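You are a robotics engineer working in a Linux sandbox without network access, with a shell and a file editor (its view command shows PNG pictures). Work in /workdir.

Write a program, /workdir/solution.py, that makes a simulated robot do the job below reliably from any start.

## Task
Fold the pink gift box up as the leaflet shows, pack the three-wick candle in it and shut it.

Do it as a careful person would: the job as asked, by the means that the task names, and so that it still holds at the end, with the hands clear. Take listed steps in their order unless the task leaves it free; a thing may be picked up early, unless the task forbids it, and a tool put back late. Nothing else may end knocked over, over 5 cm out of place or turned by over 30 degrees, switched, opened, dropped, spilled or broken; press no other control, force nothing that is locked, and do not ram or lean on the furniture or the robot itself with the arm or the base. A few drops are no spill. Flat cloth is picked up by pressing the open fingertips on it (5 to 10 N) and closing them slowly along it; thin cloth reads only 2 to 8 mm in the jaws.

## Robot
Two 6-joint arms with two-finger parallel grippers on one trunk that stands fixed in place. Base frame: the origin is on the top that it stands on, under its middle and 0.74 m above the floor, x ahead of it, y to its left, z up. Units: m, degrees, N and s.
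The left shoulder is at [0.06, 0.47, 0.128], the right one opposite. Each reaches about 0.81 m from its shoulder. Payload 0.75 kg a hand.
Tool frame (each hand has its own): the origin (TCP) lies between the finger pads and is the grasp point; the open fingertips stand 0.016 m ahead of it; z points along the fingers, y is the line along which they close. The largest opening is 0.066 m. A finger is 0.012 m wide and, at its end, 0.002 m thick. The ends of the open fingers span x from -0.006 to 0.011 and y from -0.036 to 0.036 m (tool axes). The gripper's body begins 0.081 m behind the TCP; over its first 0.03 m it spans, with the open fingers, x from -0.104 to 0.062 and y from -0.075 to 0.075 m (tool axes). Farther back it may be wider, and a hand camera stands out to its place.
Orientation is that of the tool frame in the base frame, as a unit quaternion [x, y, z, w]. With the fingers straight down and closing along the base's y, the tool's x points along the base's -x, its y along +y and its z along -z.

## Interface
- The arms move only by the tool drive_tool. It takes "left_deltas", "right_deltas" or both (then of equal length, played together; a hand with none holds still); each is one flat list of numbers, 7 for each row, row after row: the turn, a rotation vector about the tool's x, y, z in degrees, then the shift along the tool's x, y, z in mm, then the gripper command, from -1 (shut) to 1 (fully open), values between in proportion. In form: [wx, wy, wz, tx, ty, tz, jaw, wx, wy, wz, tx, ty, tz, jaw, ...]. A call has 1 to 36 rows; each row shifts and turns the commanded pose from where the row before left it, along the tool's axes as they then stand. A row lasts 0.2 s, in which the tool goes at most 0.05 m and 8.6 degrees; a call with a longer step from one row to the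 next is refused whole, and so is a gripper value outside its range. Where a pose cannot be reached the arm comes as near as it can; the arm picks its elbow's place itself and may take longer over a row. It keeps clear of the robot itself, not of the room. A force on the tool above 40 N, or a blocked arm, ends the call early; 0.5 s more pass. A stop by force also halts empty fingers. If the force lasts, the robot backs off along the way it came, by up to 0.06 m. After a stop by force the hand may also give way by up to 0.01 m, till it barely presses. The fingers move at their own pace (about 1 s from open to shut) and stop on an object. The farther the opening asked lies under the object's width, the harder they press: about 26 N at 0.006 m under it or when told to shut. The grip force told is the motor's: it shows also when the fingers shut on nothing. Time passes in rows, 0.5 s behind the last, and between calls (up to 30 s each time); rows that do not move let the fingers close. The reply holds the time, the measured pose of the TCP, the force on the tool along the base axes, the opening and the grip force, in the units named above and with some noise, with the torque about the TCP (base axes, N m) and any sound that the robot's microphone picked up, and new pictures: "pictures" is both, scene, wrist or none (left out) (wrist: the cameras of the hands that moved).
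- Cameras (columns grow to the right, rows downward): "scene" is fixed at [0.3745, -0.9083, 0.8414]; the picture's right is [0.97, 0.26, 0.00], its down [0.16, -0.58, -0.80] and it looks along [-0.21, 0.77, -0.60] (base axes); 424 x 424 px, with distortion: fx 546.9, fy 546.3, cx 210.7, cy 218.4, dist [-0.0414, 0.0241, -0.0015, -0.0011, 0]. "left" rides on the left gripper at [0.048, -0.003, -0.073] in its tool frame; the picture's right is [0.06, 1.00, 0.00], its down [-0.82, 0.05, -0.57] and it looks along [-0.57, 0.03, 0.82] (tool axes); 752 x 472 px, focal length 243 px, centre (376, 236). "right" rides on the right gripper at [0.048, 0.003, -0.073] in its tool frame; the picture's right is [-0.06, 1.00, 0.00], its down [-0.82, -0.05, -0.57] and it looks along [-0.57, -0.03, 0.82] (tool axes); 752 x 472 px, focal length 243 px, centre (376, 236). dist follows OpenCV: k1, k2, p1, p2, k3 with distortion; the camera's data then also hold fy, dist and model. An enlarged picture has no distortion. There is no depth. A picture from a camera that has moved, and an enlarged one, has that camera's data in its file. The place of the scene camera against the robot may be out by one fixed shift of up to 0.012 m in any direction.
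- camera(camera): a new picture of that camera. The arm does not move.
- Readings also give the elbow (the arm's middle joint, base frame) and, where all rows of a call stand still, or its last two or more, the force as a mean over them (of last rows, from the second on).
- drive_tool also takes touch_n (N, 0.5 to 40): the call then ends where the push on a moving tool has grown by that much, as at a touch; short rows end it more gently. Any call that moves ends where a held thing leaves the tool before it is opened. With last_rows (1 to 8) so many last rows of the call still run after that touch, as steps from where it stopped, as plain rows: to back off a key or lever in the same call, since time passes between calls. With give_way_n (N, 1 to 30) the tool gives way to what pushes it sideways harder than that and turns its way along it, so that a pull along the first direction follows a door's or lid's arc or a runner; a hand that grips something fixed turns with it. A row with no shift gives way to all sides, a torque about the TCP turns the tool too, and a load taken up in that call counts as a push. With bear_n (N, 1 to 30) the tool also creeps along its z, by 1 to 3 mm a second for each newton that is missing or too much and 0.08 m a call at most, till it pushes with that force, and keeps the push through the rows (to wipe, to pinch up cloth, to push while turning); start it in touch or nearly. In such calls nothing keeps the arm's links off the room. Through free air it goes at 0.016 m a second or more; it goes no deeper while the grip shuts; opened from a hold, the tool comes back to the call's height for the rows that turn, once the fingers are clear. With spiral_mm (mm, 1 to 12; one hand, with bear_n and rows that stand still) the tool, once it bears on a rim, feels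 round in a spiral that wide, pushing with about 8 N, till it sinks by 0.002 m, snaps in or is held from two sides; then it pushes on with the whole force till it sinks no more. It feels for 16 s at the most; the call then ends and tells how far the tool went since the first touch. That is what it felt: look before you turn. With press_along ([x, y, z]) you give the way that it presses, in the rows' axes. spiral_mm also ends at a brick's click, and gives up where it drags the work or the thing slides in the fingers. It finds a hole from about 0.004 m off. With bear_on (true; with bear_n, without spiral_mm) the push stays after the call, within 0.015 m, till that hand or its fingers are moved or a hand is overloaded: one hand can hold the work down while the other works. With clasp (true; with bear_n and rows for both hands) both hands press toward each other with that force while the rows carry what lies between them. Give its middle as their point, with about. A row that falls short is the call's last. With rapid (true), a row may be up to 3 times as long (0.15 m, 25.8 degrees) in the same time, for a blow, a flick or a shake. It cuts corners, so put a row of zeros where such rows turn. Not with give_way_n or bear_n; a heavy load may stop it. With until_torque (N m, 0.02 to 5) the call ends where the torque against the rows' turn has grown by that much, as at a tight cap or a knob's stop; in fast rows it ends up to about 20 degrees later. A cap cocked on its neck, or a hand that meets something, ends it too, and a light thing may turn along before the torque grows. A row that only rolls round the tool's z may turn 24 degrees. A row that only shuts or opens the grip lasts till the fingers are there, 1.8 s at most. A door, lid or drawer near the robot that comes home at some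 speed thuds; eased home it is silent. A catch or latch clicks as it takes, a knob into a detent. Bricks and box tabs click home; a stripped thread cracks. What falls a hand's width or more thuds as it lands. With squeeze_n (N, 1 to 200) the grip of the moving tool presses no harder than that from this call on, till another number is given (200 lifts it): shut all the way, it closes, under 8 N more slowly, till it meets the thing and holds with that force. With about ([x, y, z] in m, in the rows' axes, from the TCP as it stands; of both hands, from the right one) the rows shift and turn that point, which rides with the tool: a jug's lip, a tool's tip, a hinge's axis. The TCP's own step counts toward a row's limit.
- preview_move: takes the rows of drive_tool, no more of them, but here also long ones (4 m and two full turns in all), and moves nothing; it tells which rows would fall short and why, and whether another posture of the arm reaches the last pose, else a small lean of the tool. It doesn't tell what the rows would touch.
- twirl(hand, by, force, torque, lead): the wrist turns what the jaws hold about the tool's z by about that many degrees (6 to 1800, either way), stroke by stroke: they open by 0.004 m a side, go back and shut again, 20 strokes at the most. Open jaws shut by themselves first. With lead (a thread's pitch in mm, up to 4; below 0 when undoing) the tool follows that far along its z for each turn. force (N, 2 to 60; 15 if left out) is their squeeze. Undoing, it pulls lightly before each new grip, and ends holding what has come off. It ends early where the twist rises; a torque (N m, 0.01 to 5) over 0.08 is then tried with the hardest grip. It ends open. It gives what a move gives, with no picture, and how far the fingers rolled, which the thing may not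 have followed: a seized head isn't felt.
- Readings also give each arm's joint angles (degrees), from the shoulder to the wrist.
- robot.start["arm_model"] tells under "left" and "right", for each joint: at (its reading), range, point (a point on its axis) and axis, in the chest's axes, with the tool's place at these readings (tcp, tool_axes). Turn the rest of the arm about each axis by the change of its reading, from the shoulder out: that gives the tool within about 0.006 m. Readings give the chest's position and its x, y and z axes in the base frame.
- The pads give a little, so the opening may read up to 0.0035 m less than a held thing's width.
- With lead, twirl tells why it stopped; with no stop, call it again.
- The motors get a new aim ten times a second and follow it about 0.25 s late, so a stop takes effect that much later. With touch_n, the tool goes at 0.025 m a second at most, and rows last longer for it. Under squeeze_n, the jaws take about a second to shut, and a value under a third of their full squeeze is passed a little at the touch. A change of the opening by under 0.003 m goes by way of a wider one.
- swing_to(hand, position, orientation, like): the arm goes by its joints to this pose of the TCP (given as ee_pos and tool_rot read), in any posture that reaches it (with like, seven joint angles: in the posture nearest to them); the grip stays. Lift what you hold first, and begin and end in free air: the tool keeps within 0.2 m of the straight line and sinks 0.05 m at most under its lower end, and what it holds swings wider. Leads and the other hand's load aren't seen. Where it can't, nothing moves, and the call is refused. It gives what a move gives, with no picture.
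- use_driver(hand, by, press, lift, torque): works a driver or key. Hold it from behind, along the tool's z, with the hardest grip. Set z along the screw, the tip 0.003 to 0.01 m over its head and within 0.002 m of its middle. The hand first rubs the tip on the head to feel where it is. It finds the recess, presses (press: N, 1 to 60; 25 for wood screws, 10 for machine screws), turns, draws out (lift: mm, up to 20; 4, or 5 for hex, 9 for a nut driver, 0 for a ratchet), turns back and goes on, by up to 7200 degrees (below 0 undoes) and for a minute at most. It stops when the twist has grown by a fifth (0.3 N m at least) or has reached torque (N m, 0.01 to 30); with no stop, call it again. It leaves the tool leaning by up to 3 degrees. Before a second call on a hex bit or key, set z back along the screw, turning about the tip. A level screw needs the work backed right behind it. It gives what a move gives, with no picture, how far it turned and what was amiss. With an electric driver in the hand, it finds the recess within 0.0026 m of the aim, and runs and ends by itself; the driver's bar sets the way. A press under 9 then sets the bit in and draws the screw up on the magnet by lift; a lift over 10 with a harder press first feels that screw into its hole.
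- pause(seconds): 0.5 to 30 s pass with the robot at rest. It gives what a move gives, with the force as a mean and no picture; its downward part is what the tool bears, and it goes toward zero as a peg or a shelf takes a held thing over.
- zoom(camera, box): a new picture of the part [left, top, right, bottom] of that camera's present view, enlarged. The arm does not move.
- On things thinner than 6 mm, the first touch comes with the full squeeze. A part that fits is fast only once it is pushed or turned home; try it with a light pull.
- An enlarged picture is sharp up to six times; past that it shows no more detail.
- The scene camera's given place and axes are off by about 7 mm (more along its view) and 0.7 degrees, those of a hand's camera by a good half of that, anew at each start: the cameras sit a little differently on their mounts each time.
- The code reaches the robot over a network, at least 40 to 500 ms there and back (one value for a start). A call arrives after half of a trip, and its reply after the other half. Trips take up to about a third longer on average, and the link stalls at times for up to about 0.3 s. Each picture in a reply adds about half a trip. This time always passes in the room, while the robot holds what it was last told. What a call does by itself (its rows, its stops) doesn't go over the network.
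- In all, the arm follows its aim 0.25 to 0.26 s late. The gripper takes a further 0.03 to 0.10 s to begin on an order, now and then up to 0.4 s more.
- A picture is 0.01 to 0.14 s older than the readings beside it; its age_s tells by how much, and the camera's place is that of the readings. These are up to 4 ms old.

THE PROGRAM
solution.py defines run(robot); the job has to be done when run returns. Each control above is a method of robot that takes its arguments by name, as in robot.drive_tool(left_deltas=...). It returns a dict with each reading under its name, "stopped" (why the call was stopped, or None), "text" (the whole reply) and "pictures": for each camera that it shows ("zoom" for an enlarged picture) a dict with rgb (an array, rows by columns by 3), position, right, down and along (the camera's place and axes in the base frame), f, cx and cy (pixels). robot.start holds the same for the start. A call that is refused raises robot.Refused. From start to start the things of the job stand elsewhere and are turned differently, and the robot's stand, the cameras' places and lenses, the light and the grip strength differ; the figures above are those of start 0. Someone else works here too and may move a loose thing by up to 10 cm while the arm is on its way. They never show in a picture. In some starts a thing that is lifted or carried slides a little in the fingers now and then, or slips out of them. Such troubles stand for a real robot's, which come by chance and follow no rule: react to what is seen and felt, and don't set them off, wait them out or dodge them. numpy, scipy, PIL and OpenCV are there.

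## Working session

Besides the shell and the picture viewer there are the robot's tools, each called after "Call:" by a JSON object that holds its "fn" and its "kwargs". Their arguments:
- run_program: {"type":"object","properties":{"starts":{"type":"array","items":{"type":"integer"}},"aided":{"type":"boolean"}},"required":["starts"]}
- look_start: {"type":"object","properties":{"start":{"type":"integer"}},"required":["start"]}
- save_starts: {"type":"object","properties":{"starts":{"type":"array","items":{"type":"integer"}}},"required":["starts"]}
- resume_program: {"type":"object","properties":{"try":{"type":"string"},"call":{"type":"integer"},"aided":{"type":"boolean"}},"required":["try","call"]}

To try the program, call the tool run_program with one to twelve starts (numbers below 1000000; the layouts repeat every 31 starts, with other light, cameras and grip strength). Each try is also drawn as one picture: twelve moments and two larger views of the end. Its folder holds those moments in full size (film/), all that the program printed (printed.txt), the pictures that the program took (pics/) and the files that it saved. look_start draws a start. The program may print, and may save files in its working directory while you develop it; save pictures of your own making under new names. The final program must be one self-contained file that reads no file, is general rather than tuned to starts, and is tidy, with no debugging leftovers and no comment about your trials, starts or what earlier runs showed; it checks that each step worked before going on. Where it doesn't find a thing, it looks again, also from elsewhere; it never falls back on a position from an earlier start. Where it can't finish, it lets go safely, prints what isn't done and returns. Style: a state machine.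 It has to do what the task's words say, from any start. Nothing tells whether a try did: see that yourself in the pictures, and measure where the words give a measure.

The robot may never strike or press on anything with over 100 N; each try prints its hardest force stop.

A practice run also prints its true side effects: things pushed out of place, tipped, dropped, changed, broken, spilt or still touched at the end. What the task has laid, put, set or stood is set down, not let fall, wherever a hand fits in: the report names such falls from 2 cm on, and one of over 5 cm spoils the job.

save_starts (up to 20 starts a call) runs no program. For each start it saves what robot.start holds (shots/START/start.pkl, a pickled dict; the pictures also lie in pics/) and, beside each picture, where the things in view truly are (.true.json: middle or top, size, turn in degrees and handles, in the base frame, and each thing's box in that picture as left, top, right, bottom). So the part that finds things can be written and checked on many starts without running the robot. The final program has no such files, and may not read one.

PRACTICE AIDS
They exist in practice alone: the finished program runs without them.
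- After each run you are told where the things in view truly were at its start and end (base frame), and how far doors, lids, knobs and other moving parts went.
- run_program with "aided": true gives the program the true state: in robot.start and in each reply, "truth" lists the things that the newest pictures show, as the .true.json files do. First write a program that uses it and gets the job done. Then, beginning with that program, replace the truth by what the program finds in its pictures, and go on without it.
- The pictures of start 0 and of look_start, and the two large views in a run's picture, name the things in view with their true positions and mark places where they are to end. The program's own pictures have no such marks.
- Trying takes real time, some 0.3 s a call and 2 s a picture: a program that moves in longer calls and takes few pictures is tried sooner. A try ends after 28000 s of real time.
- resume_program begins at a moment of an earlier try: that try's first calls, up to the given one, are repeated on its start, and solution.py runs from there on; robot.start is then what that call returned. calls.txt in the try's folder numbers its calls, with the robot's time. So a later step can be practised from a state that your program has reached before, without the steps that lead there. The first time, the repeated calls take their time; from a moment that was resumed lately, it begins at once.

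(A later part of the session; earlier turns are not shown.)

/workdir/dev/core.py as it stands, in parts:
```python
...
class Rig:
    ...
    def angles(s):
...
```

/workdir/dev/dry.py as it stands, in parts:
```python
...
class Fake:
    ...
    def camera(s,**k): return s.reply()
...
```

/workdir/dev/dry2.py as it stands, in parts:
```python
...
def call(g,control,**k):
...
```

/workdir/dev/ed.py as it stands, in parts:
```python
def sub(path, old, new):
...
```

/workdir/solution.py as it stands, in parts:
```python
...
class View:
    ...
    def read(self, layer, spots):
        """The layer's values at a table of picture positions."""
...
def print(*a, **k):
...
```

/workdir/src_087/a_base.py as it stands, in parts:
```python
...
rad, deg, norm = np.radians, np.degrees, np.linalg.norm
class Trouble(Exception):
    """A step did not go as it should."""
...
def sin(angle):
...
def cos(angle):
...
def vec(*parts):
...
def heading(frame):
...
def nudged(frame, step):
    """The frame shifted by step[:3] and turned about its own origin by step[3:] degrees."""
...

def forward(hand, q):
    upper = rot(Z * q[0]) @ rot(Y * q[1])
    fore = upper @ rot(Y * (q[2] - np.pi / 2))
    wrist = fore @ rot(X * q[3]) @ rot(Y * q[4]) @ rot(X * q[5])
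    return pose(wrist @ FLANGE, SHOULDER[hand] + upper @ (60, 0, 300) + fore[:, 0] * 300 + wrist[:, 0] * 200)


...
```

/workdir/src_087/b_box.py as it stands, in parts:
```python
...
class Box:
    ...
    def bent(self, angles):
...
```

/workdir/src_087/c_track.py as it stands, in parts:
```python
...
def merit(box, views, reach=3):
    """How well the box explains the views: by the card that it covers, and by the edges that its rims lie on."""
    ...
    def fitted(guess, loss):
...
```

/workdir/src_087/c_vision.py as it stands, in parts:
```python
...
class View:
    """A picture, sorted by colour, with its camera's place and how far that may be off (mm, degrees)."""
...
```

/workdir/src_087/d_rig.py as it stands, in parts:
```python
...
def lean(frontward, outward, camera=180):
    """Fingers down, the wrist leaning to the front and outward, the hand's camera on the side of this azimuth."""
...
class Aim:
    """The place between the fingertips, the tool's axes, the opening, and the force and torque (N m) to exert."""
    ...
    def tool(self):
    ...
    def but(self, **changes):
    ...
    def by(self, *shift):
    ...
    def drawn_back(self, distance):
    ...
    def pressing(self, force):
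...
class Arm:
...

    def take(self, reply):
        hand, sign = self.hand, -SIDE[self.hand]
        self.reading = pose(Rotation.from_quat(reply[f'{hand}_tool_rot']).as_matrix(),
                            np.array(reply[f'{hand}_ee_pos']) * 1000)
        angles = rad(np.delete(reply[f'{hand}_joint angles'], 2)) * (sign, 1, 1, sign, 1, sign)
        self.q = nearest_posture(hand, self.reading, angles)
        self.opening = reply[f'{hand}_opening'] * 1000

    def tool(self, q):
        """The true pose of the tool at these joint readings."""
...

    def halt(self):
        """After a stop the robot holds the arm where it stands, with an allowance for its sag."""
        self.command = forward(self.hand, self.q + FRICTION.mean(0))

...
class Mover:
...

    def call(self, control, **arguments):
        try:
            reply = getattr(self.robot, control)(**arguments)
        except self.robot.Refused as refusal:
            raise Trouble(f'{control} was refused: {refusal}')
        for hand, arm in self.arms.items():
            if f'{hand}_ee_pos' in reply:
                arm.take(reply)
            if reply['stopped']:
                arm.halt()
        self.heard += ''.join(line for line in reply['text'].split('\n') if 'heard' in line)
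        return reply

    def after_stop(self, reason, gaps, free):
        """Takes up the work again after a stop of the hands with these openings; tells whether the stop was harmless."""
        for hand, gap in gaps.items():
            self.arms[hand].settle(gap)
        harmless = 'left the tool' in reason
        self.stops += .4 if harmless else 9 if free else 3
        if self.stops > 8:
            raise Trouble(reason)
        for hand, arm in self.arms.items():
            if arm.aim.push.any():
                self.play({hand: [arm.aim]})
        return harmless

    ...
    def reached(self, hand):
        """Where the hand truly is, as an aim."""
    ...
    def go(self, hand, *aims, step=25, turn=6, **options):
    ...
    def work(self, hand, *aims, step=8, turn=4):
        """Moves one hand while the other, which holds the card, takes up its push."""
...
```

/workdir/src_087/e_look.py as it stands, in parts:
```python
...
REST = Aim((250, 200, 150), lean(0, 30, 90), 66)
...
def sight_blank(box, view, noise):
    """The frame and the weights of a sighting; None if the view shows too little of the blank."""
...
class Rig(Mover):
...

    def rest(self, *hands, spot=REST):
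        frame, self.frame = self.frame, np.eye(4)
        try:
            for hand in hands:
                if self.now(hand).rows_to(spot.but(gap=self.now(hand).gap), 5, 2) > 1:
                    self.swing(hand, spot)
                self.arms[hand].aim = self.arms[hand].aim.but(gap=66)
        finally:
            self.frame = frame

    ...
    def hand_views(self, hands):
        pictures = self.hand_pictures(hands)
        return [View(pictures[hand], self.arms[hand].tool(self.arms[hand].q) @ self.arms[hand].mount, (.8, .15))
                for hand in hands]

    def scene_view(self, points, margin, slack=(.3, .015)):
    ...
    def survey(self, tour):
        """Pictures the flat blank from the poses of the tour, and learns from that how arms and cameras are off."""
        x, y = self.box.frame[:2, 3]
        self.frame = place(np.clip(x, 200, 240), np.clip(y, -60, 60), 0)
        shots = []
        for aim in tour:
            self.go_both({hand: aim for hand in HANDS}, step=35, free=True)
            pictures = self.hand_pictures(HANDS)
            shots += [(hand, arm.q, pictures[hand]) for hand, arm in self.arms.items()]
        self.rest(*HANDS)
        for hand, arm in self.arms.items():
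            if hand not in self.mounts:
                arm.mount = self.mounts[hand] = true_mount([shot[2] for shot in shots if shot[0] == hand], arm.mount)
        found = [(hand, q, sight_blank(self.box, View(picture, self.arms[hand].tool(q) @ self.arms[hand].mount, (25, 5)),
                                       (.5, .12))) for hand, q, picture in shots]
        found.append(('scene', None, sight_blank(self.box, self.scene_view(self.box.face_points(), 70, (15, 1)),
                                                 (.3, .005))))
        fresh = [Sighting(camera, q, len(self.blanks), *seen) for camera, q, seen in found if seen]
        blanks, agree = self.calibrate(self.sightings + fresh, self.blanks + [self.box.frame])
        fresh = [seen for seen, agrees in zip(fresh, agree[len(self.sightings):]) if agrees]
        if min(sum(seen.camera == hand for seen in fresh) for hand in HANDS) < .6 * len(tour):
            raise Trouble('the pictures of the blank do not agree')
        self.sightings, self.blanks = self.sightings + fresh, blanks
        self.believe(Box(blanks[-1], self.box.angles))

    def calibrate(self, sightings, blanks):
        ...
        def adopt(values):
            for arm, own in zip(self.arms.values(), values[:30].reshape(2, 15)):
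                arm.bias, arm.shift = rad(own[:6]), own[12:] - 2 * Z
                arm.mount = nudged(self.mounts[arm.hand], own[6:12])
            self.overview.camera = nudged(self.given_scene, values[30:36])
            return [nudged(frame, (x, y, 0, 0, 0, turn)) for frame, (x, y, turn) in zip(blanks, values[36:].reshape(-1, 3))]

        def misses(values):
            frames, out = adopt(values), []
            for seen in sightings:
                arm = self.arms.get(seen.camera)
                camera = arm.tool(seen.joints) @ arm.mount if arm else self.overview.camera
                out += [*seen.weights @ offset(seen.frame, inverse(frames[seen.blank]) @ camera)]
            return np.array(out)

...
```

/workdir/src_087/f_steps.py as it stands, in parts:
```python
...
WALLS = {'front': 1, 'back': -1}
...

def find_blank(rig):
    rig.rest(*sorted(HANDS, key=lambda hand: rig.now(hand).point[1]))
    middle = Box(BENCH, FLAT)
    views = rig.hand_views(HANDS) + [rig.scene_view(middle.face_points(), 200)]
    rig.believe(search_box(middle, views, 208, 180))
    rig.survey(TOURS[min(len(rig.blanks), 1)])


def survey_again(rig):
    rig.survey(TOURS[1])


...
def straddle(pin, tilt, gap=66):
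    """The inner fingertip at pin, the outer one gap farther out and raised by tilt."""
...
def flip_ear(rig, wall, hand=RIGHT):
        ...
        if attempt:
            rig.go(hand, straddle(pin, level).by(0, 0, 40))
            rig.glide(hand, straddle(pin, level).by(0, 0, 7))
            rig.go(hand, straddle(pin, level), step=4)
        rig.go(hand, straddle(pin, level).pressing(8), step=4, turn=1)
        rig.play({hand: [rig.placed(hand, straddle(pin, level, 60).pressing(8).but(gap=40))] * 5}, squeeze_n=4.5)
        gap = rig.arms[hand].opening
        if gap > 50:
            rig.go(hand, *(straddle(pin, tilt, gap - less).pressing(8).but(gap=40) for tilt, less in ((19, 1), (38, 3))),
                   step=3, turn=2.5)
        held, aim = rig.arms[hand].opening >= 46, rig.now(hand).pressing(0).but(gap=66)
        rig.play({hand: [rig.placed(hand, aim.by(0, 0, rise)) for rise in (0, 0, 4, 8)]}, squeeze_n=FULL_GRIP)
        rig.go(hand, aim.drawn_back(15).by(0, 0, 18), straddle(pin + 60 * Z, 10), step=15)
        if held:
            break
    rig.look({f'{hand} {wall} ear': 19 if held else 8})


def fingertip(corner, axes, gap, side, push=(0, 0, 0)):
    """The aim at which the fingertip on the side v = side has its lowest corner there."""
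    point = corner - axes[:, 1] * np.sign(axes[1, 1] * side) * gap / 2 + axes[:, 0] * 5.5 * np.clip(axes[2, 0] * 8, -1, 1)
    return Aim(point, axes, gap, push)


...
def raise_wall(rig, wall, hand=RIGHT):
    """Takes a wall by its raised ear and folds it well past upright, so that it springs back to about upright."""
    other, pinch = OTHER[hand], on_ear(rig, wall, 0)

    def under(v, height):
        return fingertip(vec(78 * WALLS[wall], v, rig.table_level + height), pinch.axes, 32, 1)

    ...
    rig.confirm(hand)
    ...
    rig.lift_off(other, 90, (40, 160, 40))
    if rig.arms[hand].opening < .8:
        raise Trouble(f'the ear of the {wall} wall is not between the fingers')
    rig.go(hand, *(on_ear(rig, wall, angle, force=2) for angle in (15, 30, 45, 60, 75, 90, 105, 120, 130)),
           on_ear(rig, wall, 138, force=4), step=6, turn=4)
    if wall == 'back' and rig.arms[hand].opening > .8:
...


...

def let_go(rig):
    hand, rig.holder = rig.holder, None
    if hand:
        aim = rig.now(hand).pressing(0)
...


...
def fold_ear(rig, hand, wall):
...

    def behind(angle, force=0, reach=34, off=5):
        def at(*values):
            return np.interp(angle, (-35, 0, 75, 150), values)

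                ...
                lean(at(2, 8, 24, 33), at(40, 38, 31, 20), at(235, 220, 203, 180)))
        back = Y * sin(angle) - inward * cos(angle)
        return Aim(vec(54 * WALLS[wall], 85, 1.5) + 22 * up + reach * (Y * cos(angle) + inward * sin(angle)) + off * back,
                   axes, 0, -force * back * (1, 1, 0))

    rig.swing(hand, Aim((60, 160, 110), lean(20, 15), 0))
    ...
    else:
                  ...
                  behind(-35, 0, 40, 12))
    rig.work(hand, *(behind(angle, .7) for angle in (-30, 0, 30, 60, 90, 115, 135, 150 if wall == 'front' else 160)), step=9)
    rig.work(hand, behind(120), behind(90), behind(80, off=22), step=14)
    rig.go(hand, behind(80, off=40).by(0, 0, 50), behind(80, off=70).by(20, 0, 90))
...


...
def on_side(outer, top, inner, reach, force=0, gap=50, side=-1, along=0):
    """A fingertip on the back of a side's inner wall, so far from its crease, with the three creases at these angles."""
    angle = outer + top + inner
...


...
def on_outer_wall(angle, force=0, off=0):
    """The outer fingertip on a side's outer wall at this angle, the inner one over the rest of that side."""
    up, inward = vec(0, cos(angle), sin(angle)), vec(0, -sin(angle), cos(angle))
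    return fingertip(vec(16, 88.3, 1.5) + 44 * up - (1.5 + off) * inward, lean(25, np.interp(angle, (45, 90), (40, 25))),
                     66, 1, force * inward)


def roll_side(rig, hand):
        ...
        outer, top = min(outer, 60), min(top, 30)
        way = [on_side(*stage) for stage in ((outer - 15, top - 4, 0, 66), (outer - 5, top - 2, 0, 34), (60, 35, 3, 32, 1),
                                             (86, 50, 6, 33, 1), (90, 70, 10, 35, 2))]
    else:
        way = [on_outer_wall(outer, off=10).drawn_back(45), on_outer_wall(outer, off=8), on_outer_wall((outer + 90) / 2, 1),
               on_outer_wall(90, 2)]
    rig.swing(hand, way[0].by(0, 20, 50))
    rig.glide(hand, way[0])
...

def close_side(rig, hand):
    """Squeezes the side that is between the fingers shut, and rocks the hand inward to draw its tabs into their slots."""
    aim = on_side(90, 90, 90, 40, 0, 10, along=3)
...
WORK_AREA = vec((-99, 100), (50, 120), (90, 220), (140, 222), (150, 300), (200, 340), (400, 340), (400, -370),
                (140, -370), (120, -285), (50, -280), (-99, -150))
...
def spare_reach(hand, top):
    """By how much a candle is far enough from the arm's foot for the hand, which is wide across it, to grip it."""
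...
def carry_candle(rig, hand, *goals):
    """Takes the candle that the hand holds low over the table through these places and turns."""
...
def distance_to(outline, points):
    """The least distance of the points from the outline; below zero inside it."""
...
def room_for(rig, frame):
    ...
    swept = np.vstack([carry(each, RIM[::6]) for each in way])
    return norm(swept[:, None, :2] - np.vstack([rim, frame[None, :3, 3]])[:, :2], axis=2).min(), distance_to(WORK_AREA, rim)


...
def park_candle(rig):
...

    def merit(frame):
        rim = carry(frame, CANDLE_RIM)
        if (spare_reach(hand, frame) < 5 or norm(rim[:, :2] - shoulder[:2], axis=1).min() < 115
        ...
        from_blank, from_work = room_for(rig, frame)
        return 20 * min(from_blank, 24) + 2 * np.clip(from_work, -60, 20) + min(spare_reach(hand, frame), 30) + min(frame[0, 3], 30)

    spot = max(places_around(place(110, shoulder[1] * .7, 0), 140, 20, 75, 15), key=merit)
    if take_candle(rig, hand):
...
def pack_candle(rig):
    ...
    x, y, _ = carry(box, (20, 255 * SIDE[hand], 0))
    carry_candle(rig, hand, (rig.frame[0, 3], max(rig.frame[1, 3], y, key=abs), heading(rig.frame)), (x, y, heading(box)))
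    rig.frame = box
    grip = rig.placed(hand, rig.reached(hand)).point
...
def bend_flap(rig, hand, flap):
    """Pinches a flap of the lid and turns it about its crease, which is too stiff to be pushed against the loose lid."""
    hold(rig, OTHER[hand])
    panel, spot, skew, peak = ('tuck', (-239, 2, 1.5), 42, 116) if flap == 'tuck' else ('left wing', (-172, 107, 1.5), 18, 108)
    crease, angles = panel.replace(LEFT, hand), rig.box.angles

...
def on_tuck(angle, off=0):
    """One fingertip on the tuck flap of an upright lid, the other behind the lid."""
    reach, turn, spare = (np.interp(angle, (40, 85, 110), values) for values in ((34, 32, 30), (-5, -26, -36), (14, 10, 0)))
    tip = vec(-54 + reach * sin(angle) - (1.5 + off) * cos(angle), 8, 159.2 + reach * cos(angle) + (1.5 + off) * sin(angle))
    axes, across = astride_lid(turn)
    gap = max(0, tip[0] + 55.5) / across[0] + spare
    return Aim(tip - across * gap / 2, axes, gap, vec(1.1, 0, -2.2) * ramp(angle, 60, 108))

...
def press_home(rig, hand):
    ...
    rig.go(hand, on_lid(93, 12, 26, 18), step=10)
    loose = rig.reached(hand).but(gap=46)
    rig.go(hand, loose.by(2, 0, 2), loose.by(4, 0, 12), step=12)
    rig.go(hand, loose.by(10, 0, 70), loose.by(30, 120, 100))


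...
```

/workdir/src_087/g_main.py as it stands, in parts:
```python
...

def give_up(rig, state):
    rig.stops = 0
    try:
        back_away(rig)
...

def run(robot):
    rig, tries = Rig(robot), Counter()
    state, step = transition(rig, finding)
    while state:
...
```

View /workdir/pics/m1.png

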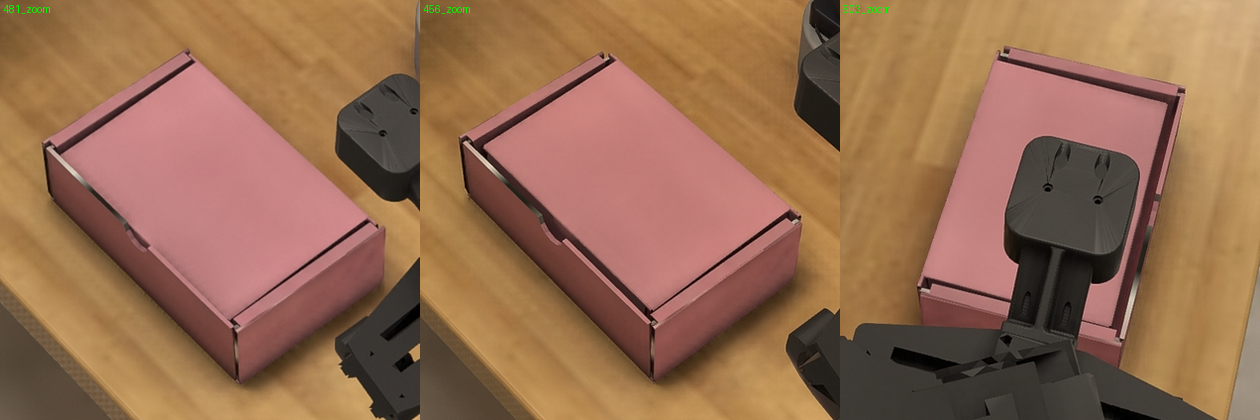

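```bash
cd /workdir && cat src/c_vision.py src/c_track.py; cat dev/mk2.sh; grep -h "candle got" runs/08[07]_*/log.txt | awk '{print $(NF-1), $NF}' | sort | uniq -c | sort -k3 | tail -12
```

```text
# ------------------------------------------------------------------------------------------------------ vision

def ramp(value, low, high):
    return np.clip((value - low) / (high - low), 0, 1)


def given_camera(picture):
    left, _, right = np.linalg.svd(np.column_stack([picture['right'], picture['down'], picture['along']]))
    return pose(left @ right, np.array(picture['position']) * 1000)


class View:
    """A picture, sorted by colour, with its camera's place and how far that may be off (mm, degrees)."""

    def __init__(self, picture, camera, slack):
        self.camera, self.given, self.slack = camera, camera, np.repeat(slack, 3)
        self.focal, self.centre = picture['f'], vec(picture['cx'], picture['cy']) - .5
        self.rgb = cv2.GaussianBlur(picture['rgb'].astype('f4'), (0, 0), .6) + 4
        red, green, blue = np.log(self.rgb).transpose(2, 0, 1)
        magenta, lit = red + blue - 2 * green, ramp(self.rgb[..., 0], 45, 65)
        self.pink = ramp(magenta, .1, .22) * ramp(red - green, .08, .16) * ramp(blue - green, -.55, -.45) * lit
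        self.wood = ramp(-magenta, .04, .12) * ramp(green - blue, .2, .3) * ramp(red - green, .03, .1) * lit
        self.wax = (ramp(blue - green, -.33, -.25) * ramp(-magenta, -.14, -.08) * ramp(green - red, -.22, -.16)
                    * ramp(self.rgb[..., 1], 105, 135))
        self.clear = np.maximum(self.wood * ramp(self.rgb[..., 0], 90, 110), self.wax / 2)
        self.card = (self.pink * ramp(self.rgb[..., 0], 60, 150) - self.clear)[::2, ::2]
        dim = (self.rgb[..., 0] < 100) & (self.pink < .5)
        self.open = 1 - cv2.dilate(cv2.erode(dim.astype('f4'), np.ones((7, 7))), np.ones((11, 11)))

    def project(self, points):
        """Picture positions of points; far outside the picture for those behind the camera."""
        local = carry(inverse(self.camera), points)
        depth = local[..., 2:]
        return np.where(depth > 10, local[..., :2] / np.maximum(depth, 10) * self.focal + self.centre, -999)

    def shows(self, spots):
        return ((spots > 4) & (spots < np.array(self.pink.shape[::-1]) - 5)).all(-1)

    def read(self, layer, spots):
        """The layer's values at a table of picture positions."""
        return cv2.remap(layer, spots.astype('f4'), None, cv2.INTER_LINEAR)

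    def across(self, points, along, outward):
        """For points on an edge: picture position, the edge's normal there, and pixels along it for a mm's shift."""
        spots = self.project(points)
        normal = unit(self.project(points + .1 * along) - spots) @ [[0, -1], [1, 0]]
        normal *= np.sign(((self.project(points + .1 * outward) - spots) * normal).sum(1))[:, None]
        local = carry(inverse(self.camera), points)
        gain = np.c_[normal, -(normal * local[:, :2]).sum(1) / local[:, 2]] * self.focal / local[:, 2:]
        return spots, normal, gain @ self.camera[:3, :3].T

    def edges(self, inside, spots, normal, reach):
        """How far along each normal a patch of the layer inside ends in an edge, and how plain that edge is."""
        steps = np.arange(-reach - 3, reach + 3.1, .5)
        lines = spots[:, None] + normal[:, None] * steps[:, None]
        colour, patch = self.read(self.rgb, lines), self.read(inside, lines)
        slope = norm(colour[:, 7:-3] - colour[:, 3:-7], axis=2)
        before, here, after = slope[:, :-2], slope[:, 1:-1], slope[:, 2:]
        plain = (ramp(here / (norm(colour[:, 2:-10], axis=2) + 1), .03, .14) * patch[:, 2:-10]
                 * (.7 + .3 * ramp(patch[:, 2:-10] - patch[:, 9:-3], 0, .5))
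                 * (here >= np.maximum(before, after)) * (colour[:, 12:, 0] > 3))
        best = np.arange(len(spots)), (plain * np.exp(-(steps[6:-6] / reach) ** 2 / 2)).argmax(1)
        shift = (after - before)[best] / (8 * here - 4 * before - 4 * after + 1e-3)[best]
        return steps[6:-6][best[1]] + np.clip(shift, -.25, .25), plain[best]

    def pink_edges(self, spots, normal, reach):
        """The edges of the card along the normals, apart from those where a hand covers it."""
        miss, plain = self.edges(self.pink, spots, normal, reach)
        return miss, plain * self.read(self.open, (spots + normal * miss[:, None])[None])[0]


def seen_rims(box, view):
    """The points of the box's rims that the view should show: place, panel, and what View.across tells of them."""
    frames = box.panels()
    eye = np.einsum('kji,kj->ki', frames[:, :3, :3], view.camera[:3, 3] - frames[:, :3, 3])
    fold = vec(180, *(box.angles[name] for name in CREASES))[RIM_CREASE]
    facing = unit(eye[RIM_PANEL] - RIM - 1.5 * Z)[:, 2]
    mitre = -np.sign(facing) * 1.5 * np.tan(rad(np.clip(fold, -100, 100)) / 2) * (RIM_CREASE > 0)
    flat = RIM + RIM_NORMAL * mitre[:, None] + np.outer(1.5 + 1.5 * np.sign(facing), Z)
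    points = on_panels(frames[RIM_PANEL], flat)
    spots = view.project(points)
    index = np.flatnonzero((abs(fold) > 35) & (abs(facing) > .12) & view.shows(spots))
    local = (points[index] - frames[:, None, :3, 3]) @ frames[:, :3, :3]
    ray = eye[:, None] - local
    share = (1.5 - local[..., 2]) / np.where(ray[..., 2] == 0, 1e-9, ray[..., 2])
    hidden = (share > 0) & (share < 1) & (panel_at(local + ray * share[..., None]) == np.arange(len(NAMES))[:, None])
    index = index[~hidden.any(0)]
    axes = frames[RIM_PANEL[index], :3, :3]
    outward = np.einsum('nij,nj->ni', axes, RIM_NORMAL[index])
    return points[index], RIM_PANEL[index], *view.across(points[index], np.cross(axes[:, :, 2], outward), outward)


def robust_step(rows, misses, weights, reach, total, slack):
    """The step that best makes up for the misses, outliers apart, with total + step held within slack of zero.

    Gives the step and the weight matrix of what the misses told about it.
    """
    step = np.zeros(len(slack))
    for width in (reach, reach / 2, reach / 3, reach / 4):
        weighed = rows.T * weights / (1 + ((misses - rows @ step) / max(width, .8)) ** 2)
        step = np.linalg.solve(weighed @ rows + np.diag(slack ** -2), weighed @ misses - total / slack ** 2)
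    return step, weighed @ rows


def align(box, views, frame_slack, angle_slack, reaches):
    """Shifts the box, its creases and the cameras, each within its slack, until the rims lie on the edges seen.

    Gives the box, the number of rim points that fit, and the weight matrix of what the edges told.
    """
    slack = np.r_[frame_slack, [angle_slack.get(name, 1e-3) for name in CREASES], *(view.slack for view in views)]
    first = 6 + len(CREASES)
    total = np.zeros(len(slack))
    for view in views:
        view.camera = view.given
    for reach in reaches:
        rows, misses, weights = [np.zeros((0, len(slack)))], [[]], [[]]
        frames = box.panels()[1:]
        axes, pivots = np.einsum('kij,kj->ki', frames[:, :3, :3], CREASE_AXIS[1:]), on_panels(frames, CREASE_POINT[1:])
        for k, view in enumerate(views):
            points, panel, spots, normal, gain = seen_rims(box, view)
            if not len(points):
                continue
            miss, plain = view.pink_edges(spots, normal, reach)
            row = np.zeros((len(points), len(slack)))
            row[:, :6] = np.c_[gain, rad(np.cross(points - box.frame[:3, 3], gain))]
            row[:, 6:first] = rad((np.cross(points[:, None] - pivots, gain[:, None]) * axes).sum(2)) * TURNED_BY[panel]
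            row[:, first + 6 * k:first + 6 * k + 6] = -np.c_[gain, rad(np.cross(points - view.camera[:3, 3], gain))]
            spread = np.hypot(.6, .5 * norm(gain, axis=1))
            rows.append(row / spread[:, None])
            misses.append(miss / spread)
            weights.append(plain ** 2 / 4)
        rows, misses, weights = np.vstack(rows), np.concatenate(misses), np.concatenate(weights)
        step, told = robust_step(rows, misses, weights, reach, total, slack)
        total += step
        fitting = int(((abs(misses - rows @ step) < 1.2) & (weights > .05)).sum())
        box = Box(nudged(box.frame, step[:6]), {name: box.angles[name] + step[6 + k] for k, name in enumerate(CREASES)})
        for k, view in enumerate(views):
            view.camera = nudged(view.camera, step[first + 6 * k:first + 6 * k + 6])
    return box, fitting, told


def places_around(frame, reach, step, turn, turn_step):
    """A grid of frames on the table round the given one."""
    shifts = np.arange(-(reach // step), reach // step + 1) * step
    grid = np.stack(np.meshgrid(frame[0, 3] + shifts, frame[1, 3] + shifts), -1).reshape(-1, 2)
    turns = heading(frame) + np.arange(-(turn // turn_step), turn // turn_step + 1) * turn_step
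    frames = np.repeat([place(0, 0, angle) for angle in turns], len(grid), 0)
    frames[:, :2, 3] = np.tile(grid, (len(turns), 1))
    return frames


def best_place(frames, points, weights, views, layers):
    """Of many frames, the one that puts the weighted points on the highest values of the views' layers."""
    scores = []
    for batch in np.array_split(frames, len(frames) // 500 + 1):
        spread = points @ batch[:, :3, :3].transpose(0, 2, 1) + batch[:, None, :3, 3]
        scores.append(sum(view.read(layer, view.project(spread)) @ weights for view, layer in zip(views, layers)))
    return frames[np.concatenate(scores).argmax()]


def search_box(box, views, reach, turn):
    """Finds the box, with its creases as they are, within reach and turn of where it is taken to be."""
    points = Box(np.eye(4), box.angles).face_points()
    layers = [cv2.GaussianBlur(view.pink - view.wood, (0, 0), 2) for view in views]
    frame = box.frame
    for grid, some in (((reach, 16, turn, 8), points[::4]), ((16, 4, 8, 2), points[::2])):
        frame = best_place(places_around(frame, *grid), some, np.ones(len(some)), views, layers)
    return Box(frame, box.angles)


def oblong(length, width, spacing):
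    """Points and normals round an oblong whose length lies along v."""
    return along_outline(vec((1, -1), (1, 1), (-1, 1), (-1, -1)) * (width / 2, length / 2), spacing)


WAX_RIM, WAX_NORMAL = oblong(CANDLE[0] - 8, CANDLE[1] - 8, 4)


def search_candle(near, views, reach):
    """The likeliest frame of the candle's top, which is a white oblong with a dark border, at the height of near."""
    inside, border = oblong(105, 30, 15)[0], oblong(128, 55, 15)[0]
    points = np.vstack([inside, border]) + Z * near[2, 3]
    weights = np.r_[np.full(len(inside), 1 / len(inside)), np.full(len(border), -1 / len(border))]
    layers = [cv2.GaussianBlur(view.wax, (0, 0), 1.5) for view in views]
    frame = near
    for grid in ((reach, 8, 90, 10), (10, 2, 10, 2)):
        frame = best_place(places_around(frame, *grid), points, weights, views, layers)
    return nudged(frame, np.r_[Z * near[2, 3], 0, 0, 0])


def align_candle(top, views, slack):
    """Fits the frame of the candle's top to the edges seen; None if too little of it shows."""
    total, slack = np.zeros(6), vec(*slack)
    for reach in (22, 14, 9, 6, 4, 3, 2):
        points, outward = carry(top, WAX_RIM), WAX_NORMAL @ top[:3, :3].T
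        rows, misses, weights, shown = [], [], [], []
        for view in views:
            spots, normal, gain = view.across(points, np.cross(top[:3, 2], outward), outward)
            miss, plain = view.edges(view.wax, spots, normal, reach)
            inside, outside = view.read(view.rgb[..., 2], spots + normal * (miss[:, None] + [[[-2]], [[1.5]]]))
            spread = np.hypot(.6, norm(gain, axis=1))
            rows.append(np.c_[gain, rad(np.cross(points - top[:3, 3], gain))] / spread[:, None])
            misses.append(miss / spread)
            weights.append(plain ** 2 * (outside < .8 * inside))
            shown.append(view.shows(spots))
        rows, misses, weights = np.vstack(rows), np.concatenate(misses), np.concatenate(weights)
        step = robust_step(rows, misses, weights, reach, total, slack)[0]
        total += step
        top = nudged(top, step)
    fits = ((abs(misses - rows @ step) < 1.5) & (weights > .3)).reshape(len(views), -1).any(0)
    ends, sides = abs(WAX_NORMAL[:, 1]) > .5, [(WAX_NORMAL[:, 0] * sign > .5) & np.any(shown, 0) for sign in (1, -1)]
    return top if fits[ends].sum() > 6 and all(fits[side].sum() > max(6, .35 * side.sum()) for side in sides) else None


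def finger_rims():
    """Points on the outline of the open fingers' ends as the hand's camera sees it, the way it runs, and outward."""
    upper, lower = vec(9.28, 33, 15.38), vec(-.17, 32.37, 13.82)
    samples = [[vector * (1, sign, 1) for vector in (start + way * t, way, outward)]
               for sign in (1, -1)
               for start, way, outward, ts in ((upper, vec(.208, .414, -1), X, np.linspace(3, 24, 12)),
                                               (upper, lower - upper, vec(0, -1, 0), np.linspace(.25, .75, 6)),
                                               (lower, vec(-.335, .085, -1), -Y, np.linspace(3, 45, 14)))
               for t in ts]
    return np.array(samples).transpose(1, 0, 2)


def true_mount(pictures, given):
    """Where a hand's camera sits in the tool frame, from the open fingers in its pictures."""
    bright = np.quantile([picture['rgb'] for picture in pictures], .8, axis=0)
    view = View({**pictures[0], 'rgb': bright}, given, (0, 0))
    light = np.log(view.rgb.mean(2))
    dark = ramp(cv2.dilate(light, np.ones((13, 13))) - light, .15, .35)
    points, along, outward = finger_rims()
    normal = view.across(points, along, outward)[1]
    shifts = np.mgrid[-12:13, -12:13, -12:13].reshape(3, -1).T
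    spots = view.project(points - shifts[:, None])
    contrast = view.read(light, spots + 2.5 * normal) - view.read(light, spots - 2.5 * normal)
    step = np.r_[shifts[np.clip(contrast, 0, .6).sum(1).argmax()], 0., 0, 0]

    def misses(step):
        view.camera = nudged(given, step)
        return np.r_[((view.project(points) - targets) * normal).sum(1) * plain * 2, step / (3, 3, 3, .3, .3, .3)]

    for reach in (6, 4, 3, 2):
        view.camera = nudged(given, step)
        spots, normal, _ = view.across(points, along, outward)
        miss, plain = view.edges(dark, spots, normal, reach)
        targets = spots + normal * miss[:, None]
        step = least_squares(misses, step, loss='soft_l1').x
    if np.mean((abs(miss) < .7) & (plain > .5)) < .8:
        raise Trouble("the fingers are not plain in the hand's camera")
    return nudged(given, step)


SIDE_STAGES = [(outer, top, inner) for outer in range(0, 91, 15) for top in (0, 22, 45, 68, 90) for inner in (0, 30, 60, 92)
               if inner < top + 40 and top < outer + 30]
GUESSES = {('front',): range(0, 111, 5), ('back',): range(0, 111, 4), ('lid',): range(-28, 93, 4),
           ('tuck',): range(-18, 130, 6),
           **{(f'{side} outer', f'{side} top', f'{side} inner'): SIDE_STAGES for side in HANDS},
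           **{(f'{side} {flap}',): range(-42, 125, 6) for side in HANDS for flap in ('front ear', 'back ear', 'wing')}}


def silhouette(box, view):
    """Where the box should cover the picture, at half size."""
    mask = np.zeros(view.card.shape, 'u1')
    spots = view.project(on_panels(box.panels()[RIM_PANEL], RIM + 1.5 * Z))
    for k in range(len(NAMES)):
        outline = spots[(RIM_PANEL == k) & (spots[:, 0] != -999)]
        if len(outline):
            cv2.fillPoly(mask, [np.round(outline * 4).astype('i4')], 1, shift=3)
    return mask


def rim_evidence(box, views, reach=3):
    """For each panel, how many of its rim points are in plain sight, and how many of those lie on an edge."""
    shown, fitting = np.zeros((2, len(NAMES)))
    for view in views:
        _, panel, spots, normal, gain = seen_rims(box, view)
        if len(spots):
            miss, plain = view.pink_edges(spots, normal, reach)
            width = np.hypot(1, .5 * norm(gain, axis=1)) * reach / 3
            shown += np.bincount(panel, view.read(view.open, spots[None])[0], len(NAMES))
            fitting += np.bincount(panel, plain * np.exp(-(miss / width) ** 2 / 2), len(NAMES))
    return shown, fitting


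def merit(box, views, reach=3):
    """How well the box explains the views: by the card that it covers, and by the edges that its rims lie on."""
    shown, fitting = rim_evidence(box, views, reach)
    covered = sum(view.card[silhouette(box, view) > 0].sum()
                  * (2 * norm(view.camera[:3, 3] - box.frame[:3, 3]) / view.focal) ** 2 for view in views)
    return (fitting - .42 * shown).sum() + covered / 50


def agreement(box, views):
    """The share of the rims in sight that lie on edges, marked down where the table shows in place of card."""
    shown, fitting = rim_evidence(box, views)
    within = np.concatenate([view.card[cv2.erode(silhouette(box, view), np.ones((3, 3))) > 0] for view in views])
    return fitting.sum() / (shown.sum() + 15) - 6 * (within < -.75).sum() / ((abs(within) > .2).sum() + 1)


def settle(box, views, slack, reaches=(9, 6, 4, 3, 2)):
    return align(box, views, (8, 8, 1.5, 1, 1, 3), slack, reaches)[0]


def scan(box, views, slack, creases, doubt):
    """The box with these creases at any other angles that explain the views better by more than the doubt."""
    def fitted(guess, loss):
        fit = settle(guess, views, {**slack, **dict.fromkeys(creases, 3)})
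        return merit(fit, views) - loss, Box(fit.frame, box.angles).bent({name: fit.angles[name] for name in creases})

    guesses = sorted((box.bent(dict(zip(creases, np.atleast_1d(guess)))) for guess in GUESSES[creases]),
                     key=lambda guess: -merit(guess, views, 6))
    return max([fitted(box, 0)] + [fitted(guess, doubt) for guess in guesses[:1 + len(creases)]], key=lambda fit: fit[0])[1]


def follow(box, views, worked_on, fixed):
    """Fits the box to the views; creases whose panels are not found near their places are tried at all angles."""
    slack = {name: 3 if name in worked_on else 1 for name in CREASES if name not in fixed}
    found = settle(box, views, slack, (14, 9, 6, 4, 3, 2))
    for creases in GUESSES:
        shown, fitting = np.array(rim_evidence(found, views)) @ TURNED_BY[:, CREASES.index(creases[0])]
        if creases[0] in slack and (creases[0] in worked_on or fitting < .5 * shown - 10):
            doubt = (2 if creases[0] in worked_on else 14) + 6 * len(creases)
            box = scan(Box(found.frame, box.angles), views, slack, creases, doubt)
            found = settle(box, views, slack)
    return found


def track(starts, views, worked_on, fixed=()):
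    """The box as the views show it, fitted from one start after another until all agrees; None if none will do."""
    fits = []
    for start in starts:
        found = follow(start, views, worked_on, fixed)
        shown, fitting = rim_evidence(found, views)
        score = agreement(found, views)
        if score > .38:
            fits.append((merit(found, views), found))
        if score > .47 and (.4 * shown - fitting).max() < 15:
            break
    return max(fits, key=lambda fit: fit[0])[1] if fits else None

#!/bin/bash
# mk2.sh [extra files] : solution.py from src
cd /workdir/src; cat a_base.py b_box.py c_vision.py c_track.py d_rig.py e_look.py f_steps.py g_main.py "$@" > ../solution.py; python3 -m py_compile ../solution.py
      1 0.03, 0)
     12 0.02, 0)
     60 0.017, 0)
      2 0.03, 1)
      3 0.029, 1)
     12 0.019, 2)
      1 0.089, 8)
      2 0.087, 8)
      2 0.088, 8)
      1 0.087, 9)
```

```bash
cd /workdir && cat dev/ed.py; dev/mk2.sh; awk 'length>120{print FILENAME":"FNR": "length}' src/[a-g]*.py | tr '\n' ' '; python3 - <<'E'
import ast,re
src=open('solution.py').read(); t=ast.parse(src)
print([n.name for n in ast.walk(t) if isinstance(n,(ast.FunctionDef,ast.ClassDef)) and not ast.get_docstring(n) and n.end_lineno-n.lineno>2])
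names=[n.name for n in ast.walk(t) if isinstance(n,(ast.FunctionDef,ast.ClassDef))]+[x.id for n in t.body if isinstance(n,ast.Assign) for tt in n.targets for x in ast.walk(tt) if isinstance(x,ast.Name)]
print('unused',[n for n in names if len(re.findall(r'\b'+n+r'\b',src))<2])
print(len(src.split('\n')))
E
```

```text
def sub(path, old, new):
    s=open(path).read(); assert s.count(old)==1,(path,old[:60],s.count(old)); open(path,'w').write(s.replace(old,new))
def between(path, a, b, new):
    s=open(path).read(); i=s.index(a); j=s.index(b,i) if b else len(s); open(path,'w').write(s[:i]+new+s[j:])
F='/workdir/src/f_steps.py'; G='/workdir/src/g_main.py'; L='/workdir/src/e_look.py'; R='/workdir/src/d_rig.py'; V='/workdir/src/c_vision.py'; T='/workdir/src/c_track.py'
src/c_track.py:1: 124 src/c_track.py:60: 124 src/d_rig.py:158: 121 src/e_look.py:83: 121 src/e_look.py:104: 124 src/f_steps.py:82: 121 src/f_steps.py:94: 122 src/f_steps.py:231: 122 src/f_steps.py:240: 125 src/f_steps.py:270: 121 src/f_steps.py:317: 121 src/f_steps.py:327: 123 src/f_steps.py:330: 124 src/f_steps.py:342: 122 src/f_steps.py:520: 124 src/f_steps.py:543: 132 src/f_steps.py:560: 122 src/f_steps.py:587: 121 src/f_steps.py:589: 127 src/f_steps.py:676: 124 src/f_steps.py:677: 124 ['pose', 'forward', 'find_blank', 'let_go', 'finding', 'raising_walls', 'folding_ears', 'closing_sides', 'folding_flaps', 'shutting', 'give_up', 'run', '__init__', 'toward', '__init__', 'take', '__init__', 'call', '__init__', 'rest', 'hand_views', 'behind', 'by_ear', 'merit', 'adopt', 'misses']
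unused ['__post_init__']
1923
```

```bash
cd /workdir && cat > /tmp/e1.py <<'E'
exec(open('/workdir/dev/ed.py').read())
A='/workdir/src/a_base.py'
sub(F,'''    loose = rig.reached(hand).but(gap=46)
    rig.go(hand, loose.by(2, 0, 2), loose.by(4, 0, 12), step=12)
    rig.go(hand, loose.by(10, 0, 70), loose.by(30, 120, 100))
''','''    lifted = rig.reached(hand).but(gap=26).by(4, 0, 13)
    rig.go(hand, lifted, step=12)
    rig.go(hand, lifted.by(10, 0, 8).but(gap=40), lifted.by(10, 0, 60).but(gap=46), lifted.by(26, 120, 90))
''')
sub(F,'''    if rig.arms[hand].opening < .8:
        raise Trouble(f'the ear of the {wall} wall is not between the fingers')
''','''    if rig.arms[hand].opening < .8:
        rig.box = rig.box.bent({f'{hand} {wall} ear': 0})
        raise Trouble(f'the ear of the {wall} wall is not between the fingers')
''')
# long lines
sub(T,'''SIDE_STAGES = [(outer, top, inner) for outer in range(0, 91, 15) for top in (0, 22, 45, 68, 90) for inner in (0, 30, 60, 92)
               if inner''','''SIDE_STAGES = [(outer, top, inner) for outer in range(0, 91, 15) for top in (0, 22, 45, 68, 90)
               for inner in (0, 30, 60, 92) if inner''')
sub(T,'''    return max([fitted(box, 0)] + [fitted(guess, doubt) for guess in guesses[:1 + len(creases)]], key=lambda fit: fit[0])[1]
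''','''    fits = [fitted(box, 0)] + [fitted(guess, doubt) for guess in guesses[:1 + len(creases)]]
    return max(fits, key=lambda fit: fit[0])[1]
''')
sub(R,'"""Takes up the work again after a stop of the hands with these openings; tells whether the stop was harmless."""','"""Takes up the work again after a stop of the hands with these openings; tells whether it was harmless."""')
sub(L,'''        found = [(hand, q, sight_blank(self.box, View(picture, self.arms[hand].tool(q) @ self.arms[hand].mount, (25, 5)),
                                       (.5, .12))) for hand, q, picture in shots]
''','''        found = [(hand, q, sight_blank(self.box, View(picture, self.arms[hand].camera(q), (25, 5)), (.5, .12)))
                 for hand, q, picture in shots]
''')
sub(L,'''        return [View(pictures[hand], self.arms[hand].tool(self.arms[hand].q) @ self.arms[hand].mount, (.8, .15))
                for hand in hands]
''','''        return [View(pictures[hand], self.arms[hand].camera(self.arms[hand].q), (.8, .15)) for hand in hands]
''')
sub(L,"camera = arm.tool(seen.joints) @ arm.mount if arm else","camera = arm.camera(seen.joints) if arm else")
sub(R,'''    def halt(self):''','''    def camera(self, q):
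        return self.tool(q) @ self.mount

    def halt(self):''')
sub(L,'''            return [nudged(frame, (x, y, 0, 0, 0, turn)) for frame, (x, y, turn) in zip(blanks, values[36:].reshape(-1, 3))]
''','''            return [nudged(frame, (x, y, 0, 0, 0, turn))
                    for frame, (x, y, turn) in zip(blanks, values[36:].reshape(-1, 3))]
''')
sub(F,'''            rig.go(hand, *(straddle(pin, tilt, gap - less).pressing(8).but(gap=40) for tilt, less in ((19, 1), (38, 3))),
                   step=3, turn=2.5)
''','''            way = [straddle(pin, tilt, gap - less).pressing(8).but(gap=40) for tilt, less in ((19, 1), (38, 3))]
            rig.go(hand, *way, step=3, turn=2.5)
''')
sub(F,'''    point = corner - axes[:, 1] * np.sign(axes[1, 1] * side) * gap / 2 + axes[:, 0] * 5.5 * np.clip(axes[2, 0] * 8, -1, 1)
    return Aim(point, axes, gap, push)
''','''    tip = corner + axes[:, 0] * 5.5 * np.clip(axes[2, 0] * 8, -1, 1)
    return Aim(tip - axes[:, 1] * np.sign(axes[1, 1] * side) * gap / 2, axes, gap, push)
''')
sub(F,'''        back = Y * sin(angle) - inward * cos(angle)
        return Aim(vec(54 * WALLS[wall], 85, 1.5) + 22 * up + reach * (Y * cos(angle) + inward * sin(angle)) + off * back,
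                   axes, 0, -force * back * (1, 1, 0))
''','''        along, back = Y * cos(angle) + inward * sin(angle), Y * sin(angle) - inward * cos(angle)
        return Aim(vec(54 * WALLS[wall], 85, 1.5) + 22 * up + reach * along + off * back, axes, 0,
                   -force * back * (1, 1, 0))
''')
sub(F,'''    rig.work(hand, *(behind(angle, .7) for angle in (-30, 0, 30, 60, 90, 115, 135, 150 if wall == 'front' else 160)), step=9)
''','''    peak = 150 if wall == 'front' else 160
    rig.work(hand, *(behind(angle, .7) for angle in (-30, 0, 30, 60, 90, 115, 135, peak)), step=9)
''')
sub(F,'"""A fingertip on the back of a side\'s inner wall, so far from its crease, with the three creases at these angles."""','"""A fingertip on the back of a side\'s inner wall, so far from its crease, with the creases at these angles."""')
sub(F,'''    return fingertip(vec(16, 88.3, 1.5) + 44 * up - (1.5 + off) * inward, lean(25, np.interp(angle, (45, 90), (40, 25))),
                     66, 1, force * inward)
''','''    axes = lean(25, np.interp(angle, (45, 90), (40, 25)))
    return fingertip(vec(16, 88.3, 1.5) + 44 * up - (1.5 + off) * inward, axes, 66, 1, force * inward)
''')
sub(F,'''        way = [on_side(*stage) for stage in ((outer - 15, top - 4, 0, 66), (outer - 5, top - 2, 0, 34), (60, 35, 3, 32, 1),
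                                             (86, 50, 6, 33, 1), (90, 70, 10, 35, 2))]
''','''        way = [on_side(*stage) for stage in ((outer - 15, top - 4, 0, 66), (outer - 5, top - 2, 0, 34),
                                             (60, 35, 3, 32, 1), (86, 50, 6, 33, 1), (90, 70, 10, 35, 2))]
''')
sub(F,'''        way = [on_outer_wall(outer, off=10).drawn_back(45), on_outer_wall(outer, off=8), on_outer_wall((outer + 90) / 2, 1),
               on_outer_wall(90, 2)]
''','''        way = [on_outer_wall(outer, off=10).drawn_back(45), on_outer_wall(outer, off=8),
               on_outer_wall((outer + 90) / 2, 1), on_outer_wall(90, 2)]
''')
sub(F,'"""Squeezes the side that is between the fingers shut, and rocks the hand inward to draw its tabs into their slots."""','"""Squeezes the side between the fingers shut, and rocks the hand inward to draw its tabs into their slots."""')
sub(F,'''    return norm(swept[:, None, :2] - np.vstack([rim, frame[None, :3, 3]])[:, :2], axis=2).min(), distance_to(WORK_AREA, rim)
''','''    covered = np.vstack([rim, frame[None, :3, 3]])
    return norm(swept[:, None, :2] - covered[:, :2], axis=2).min(), distance_to(WORK_AREA, rim)
''')
sub(F,'''    def merit(frame):
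        rim''','''    def worth(frame):
        rim''')
sub(F,'''        return 20 * min(from_blank, 24) + 2 * np.clip(from_work, -60, 20) + min(spare_reach(hand, frame), 30) + min(frame[0, 3], 30)
''','''        return (20 * min(from_blank, 24) + 2 * np.clip(from_work, -60, 20) + min(spare_reach(hand, frame), 30)
                + min(frame[0, 3], 30))
''')
sub(F,"key=merit)","key=worth)")
sub(F,'''    carry_candle(rig, hand, (rig.frame[0, 3], max(rig.frame[1, 3], y, key=abs), heading(rig.frame)), (x, y, heading(box)))
''','''    abreast = rig.frame[0, 3], max(rig.frame[1, 3], y, key=abs), heading(rig.frame)
    carry_candle(rig, hand, abreast, (x, y, heading(box)))
''')
sub(F,'"""Pinches a flap of the lid and turns it about its crease, which is too stiff to be pushed against the loose lid."""','"""Pinches a flap of the lid and turns it about its crease; a push would only move the loose lid."""')
sub(F,'''    panel, spot, skew, peak = ('tuck', (-239, 2, 1.5), 42, 116) if flap == 'tuck' else ('left wing', (-172, 107, 1.5), 18, 108)
''','''    panel, spot, skew, peak = {'tuck': ('tuck', (-239, 2, 1.5), 42, 116),
                               'wing': ('left wing', (-172, 107, 1.5), 18, 108)}[flap]
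''')
sub(F,'''    reach, turn, spare = (np.interp(angle, (40, 85, 110), values) for values in ((34, 32, 30), (-5, -26, -36), (14, 10, 0)))
    tip = vec(-54 + reach * sin(angle) - (1.5 + off) * cos(angle), 8, 159.2 + reach * cos(angle) + (1.5 + off) * sin(angle))
''','''    reach, turn, spare = (np.interp(angle, (40, 85, 110), values)
                          for values in ((34, 32, 30), (-5, -26, -36), (14, 10, 0)))
    tip = vec(-54 + reach * sin(angle) - (1.5 + off) * cos(angle), 8,
              159.2 + reach * cos(angle) + (1.5 + off) * sin(angle))
''')
# docstrings
sub(A,'''def forward(hand, q):
''','''def forward(hand, q):
    """The tool's pose at these joint angles."""
''')
sub(F,'''def find_blank(rig):
''','''def find_blank(rig):
    """Finds the flat blank roughly from the hands' places of rest, and then surveys it."""
''')
sub(F,'''def survey_again(rig):
''','''def survey_again(rig):
    """Surveys the blank where it has been slid to, which also refines the model of the arms."""
''')
sub(F,'''def let_go(rig):
''','''def let_go(rig):
    """Takes the hand that holds the box, if there is one, off it and to its place of rest."""
''')
sub(F,'''    def behind(angle, force=0, reach=34, off=5):
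''','''    def behind(angle, force=0, reach=34, off=5):
        """The shut fingertips behind the ear at this angle."""
''')
sub(R,'''    def take(self, reply):
''','''    def take(self, reply):
        """Keeps this arm's readings."""
''')
sub(R,'''    def call(self, control, **arguments):
''','''    def call(self, control, **arguments):
        """Uses one of the robot's controls, and keeps what it reads and hears."""
''')
sub(L,'''    def rest(self, *hands, spot=REST):
''','''    def rest(self, *hands, spot=REST):
        """Takes the hands out to where their cameras overlook the work."""
''')
sub(G,'''def give_up(rig, state):
''','''def give_up(rig, state):
    """Lets go safely, and prints the goals that are not met."""
''')
sub(G,'''def run(robot):
''','''def run(robot):
    """Does step after step until all goals are met, or until one step has failed too often."""
''')
E
python3 /tmp/e1.py && dev/mk2.sh && awk 'length>120{print FILENAME":"FNR": "length}' src/[a-g]*.py; cat dev/mkd.py; python3 dev/dry2.py 21 2>&1 | tail -12
```

```text
"mkd.py key=value ... [from=TRY:STEPTEXT[:k]] : debug build"
import sys,pickle,base64,glob,subprocess
subprocess.run(['/workdir/dev/mk2.sh','z_debug.py']); opt={}
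for a in sys.argv[1:]:
    k,v=a.split('=',1)
    if k=='from':
        t,n=v.split(':'); d=glob.glob(f'/workdir/runs/{t}*')[0]; f=open(d+'/snaps.pkl','rb'); S={}
        while True:
            try: x=pickle.load(f); S[x['n']]=x
            except EOFError: break
        x=S[int(n)]; opt['state']=base64.b64encode(pickle.dumps(x)); print(d.split('/')[-1],x['n'],x['step'])
    else: opt[k]=v.split(',') if k=='film' else eval(v) if k=='attrs' else v
open('/workdir/solution.py','a').write(f'OPT.update({opt!r})\n'+(open(opt['patch']).read() if 'patch' in opt else ''))
#227 move pack_candle:1623 l:rail/lid=-1 l:rail/tuck=2
#228 move pack_candle:1624 l:rail/lid=-1 l:rail/tuck=6
#229 move pack_candle:1626 l:rail/lid=-0 l:f+/front=4 l:rail/tuck=10
#234 move bend_flap:1640>hold:1246 r:f+/candle=7
#245 move fold_wing:1714 l:cam/tuck=8
#249 move bend_flap:1640>hold:1241>let_go:1232 r:f+/candle=7
#252 move bend_flap:1640>hold:1246 l:f-/candle=7
#263 move fold_wing:1714 r:cam/tuck=8
#273 move shut_lid:1752>steadied:1667>let_go:1232 l:f-/candle=7
#281 move shut_lid:1764 r:rail/tuck=1
The candle is packed and the box is shut.
calls 289 time 826
```

```bash
cd /workdir && python3 dev/mkd.py
```

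```text
(no output)
```

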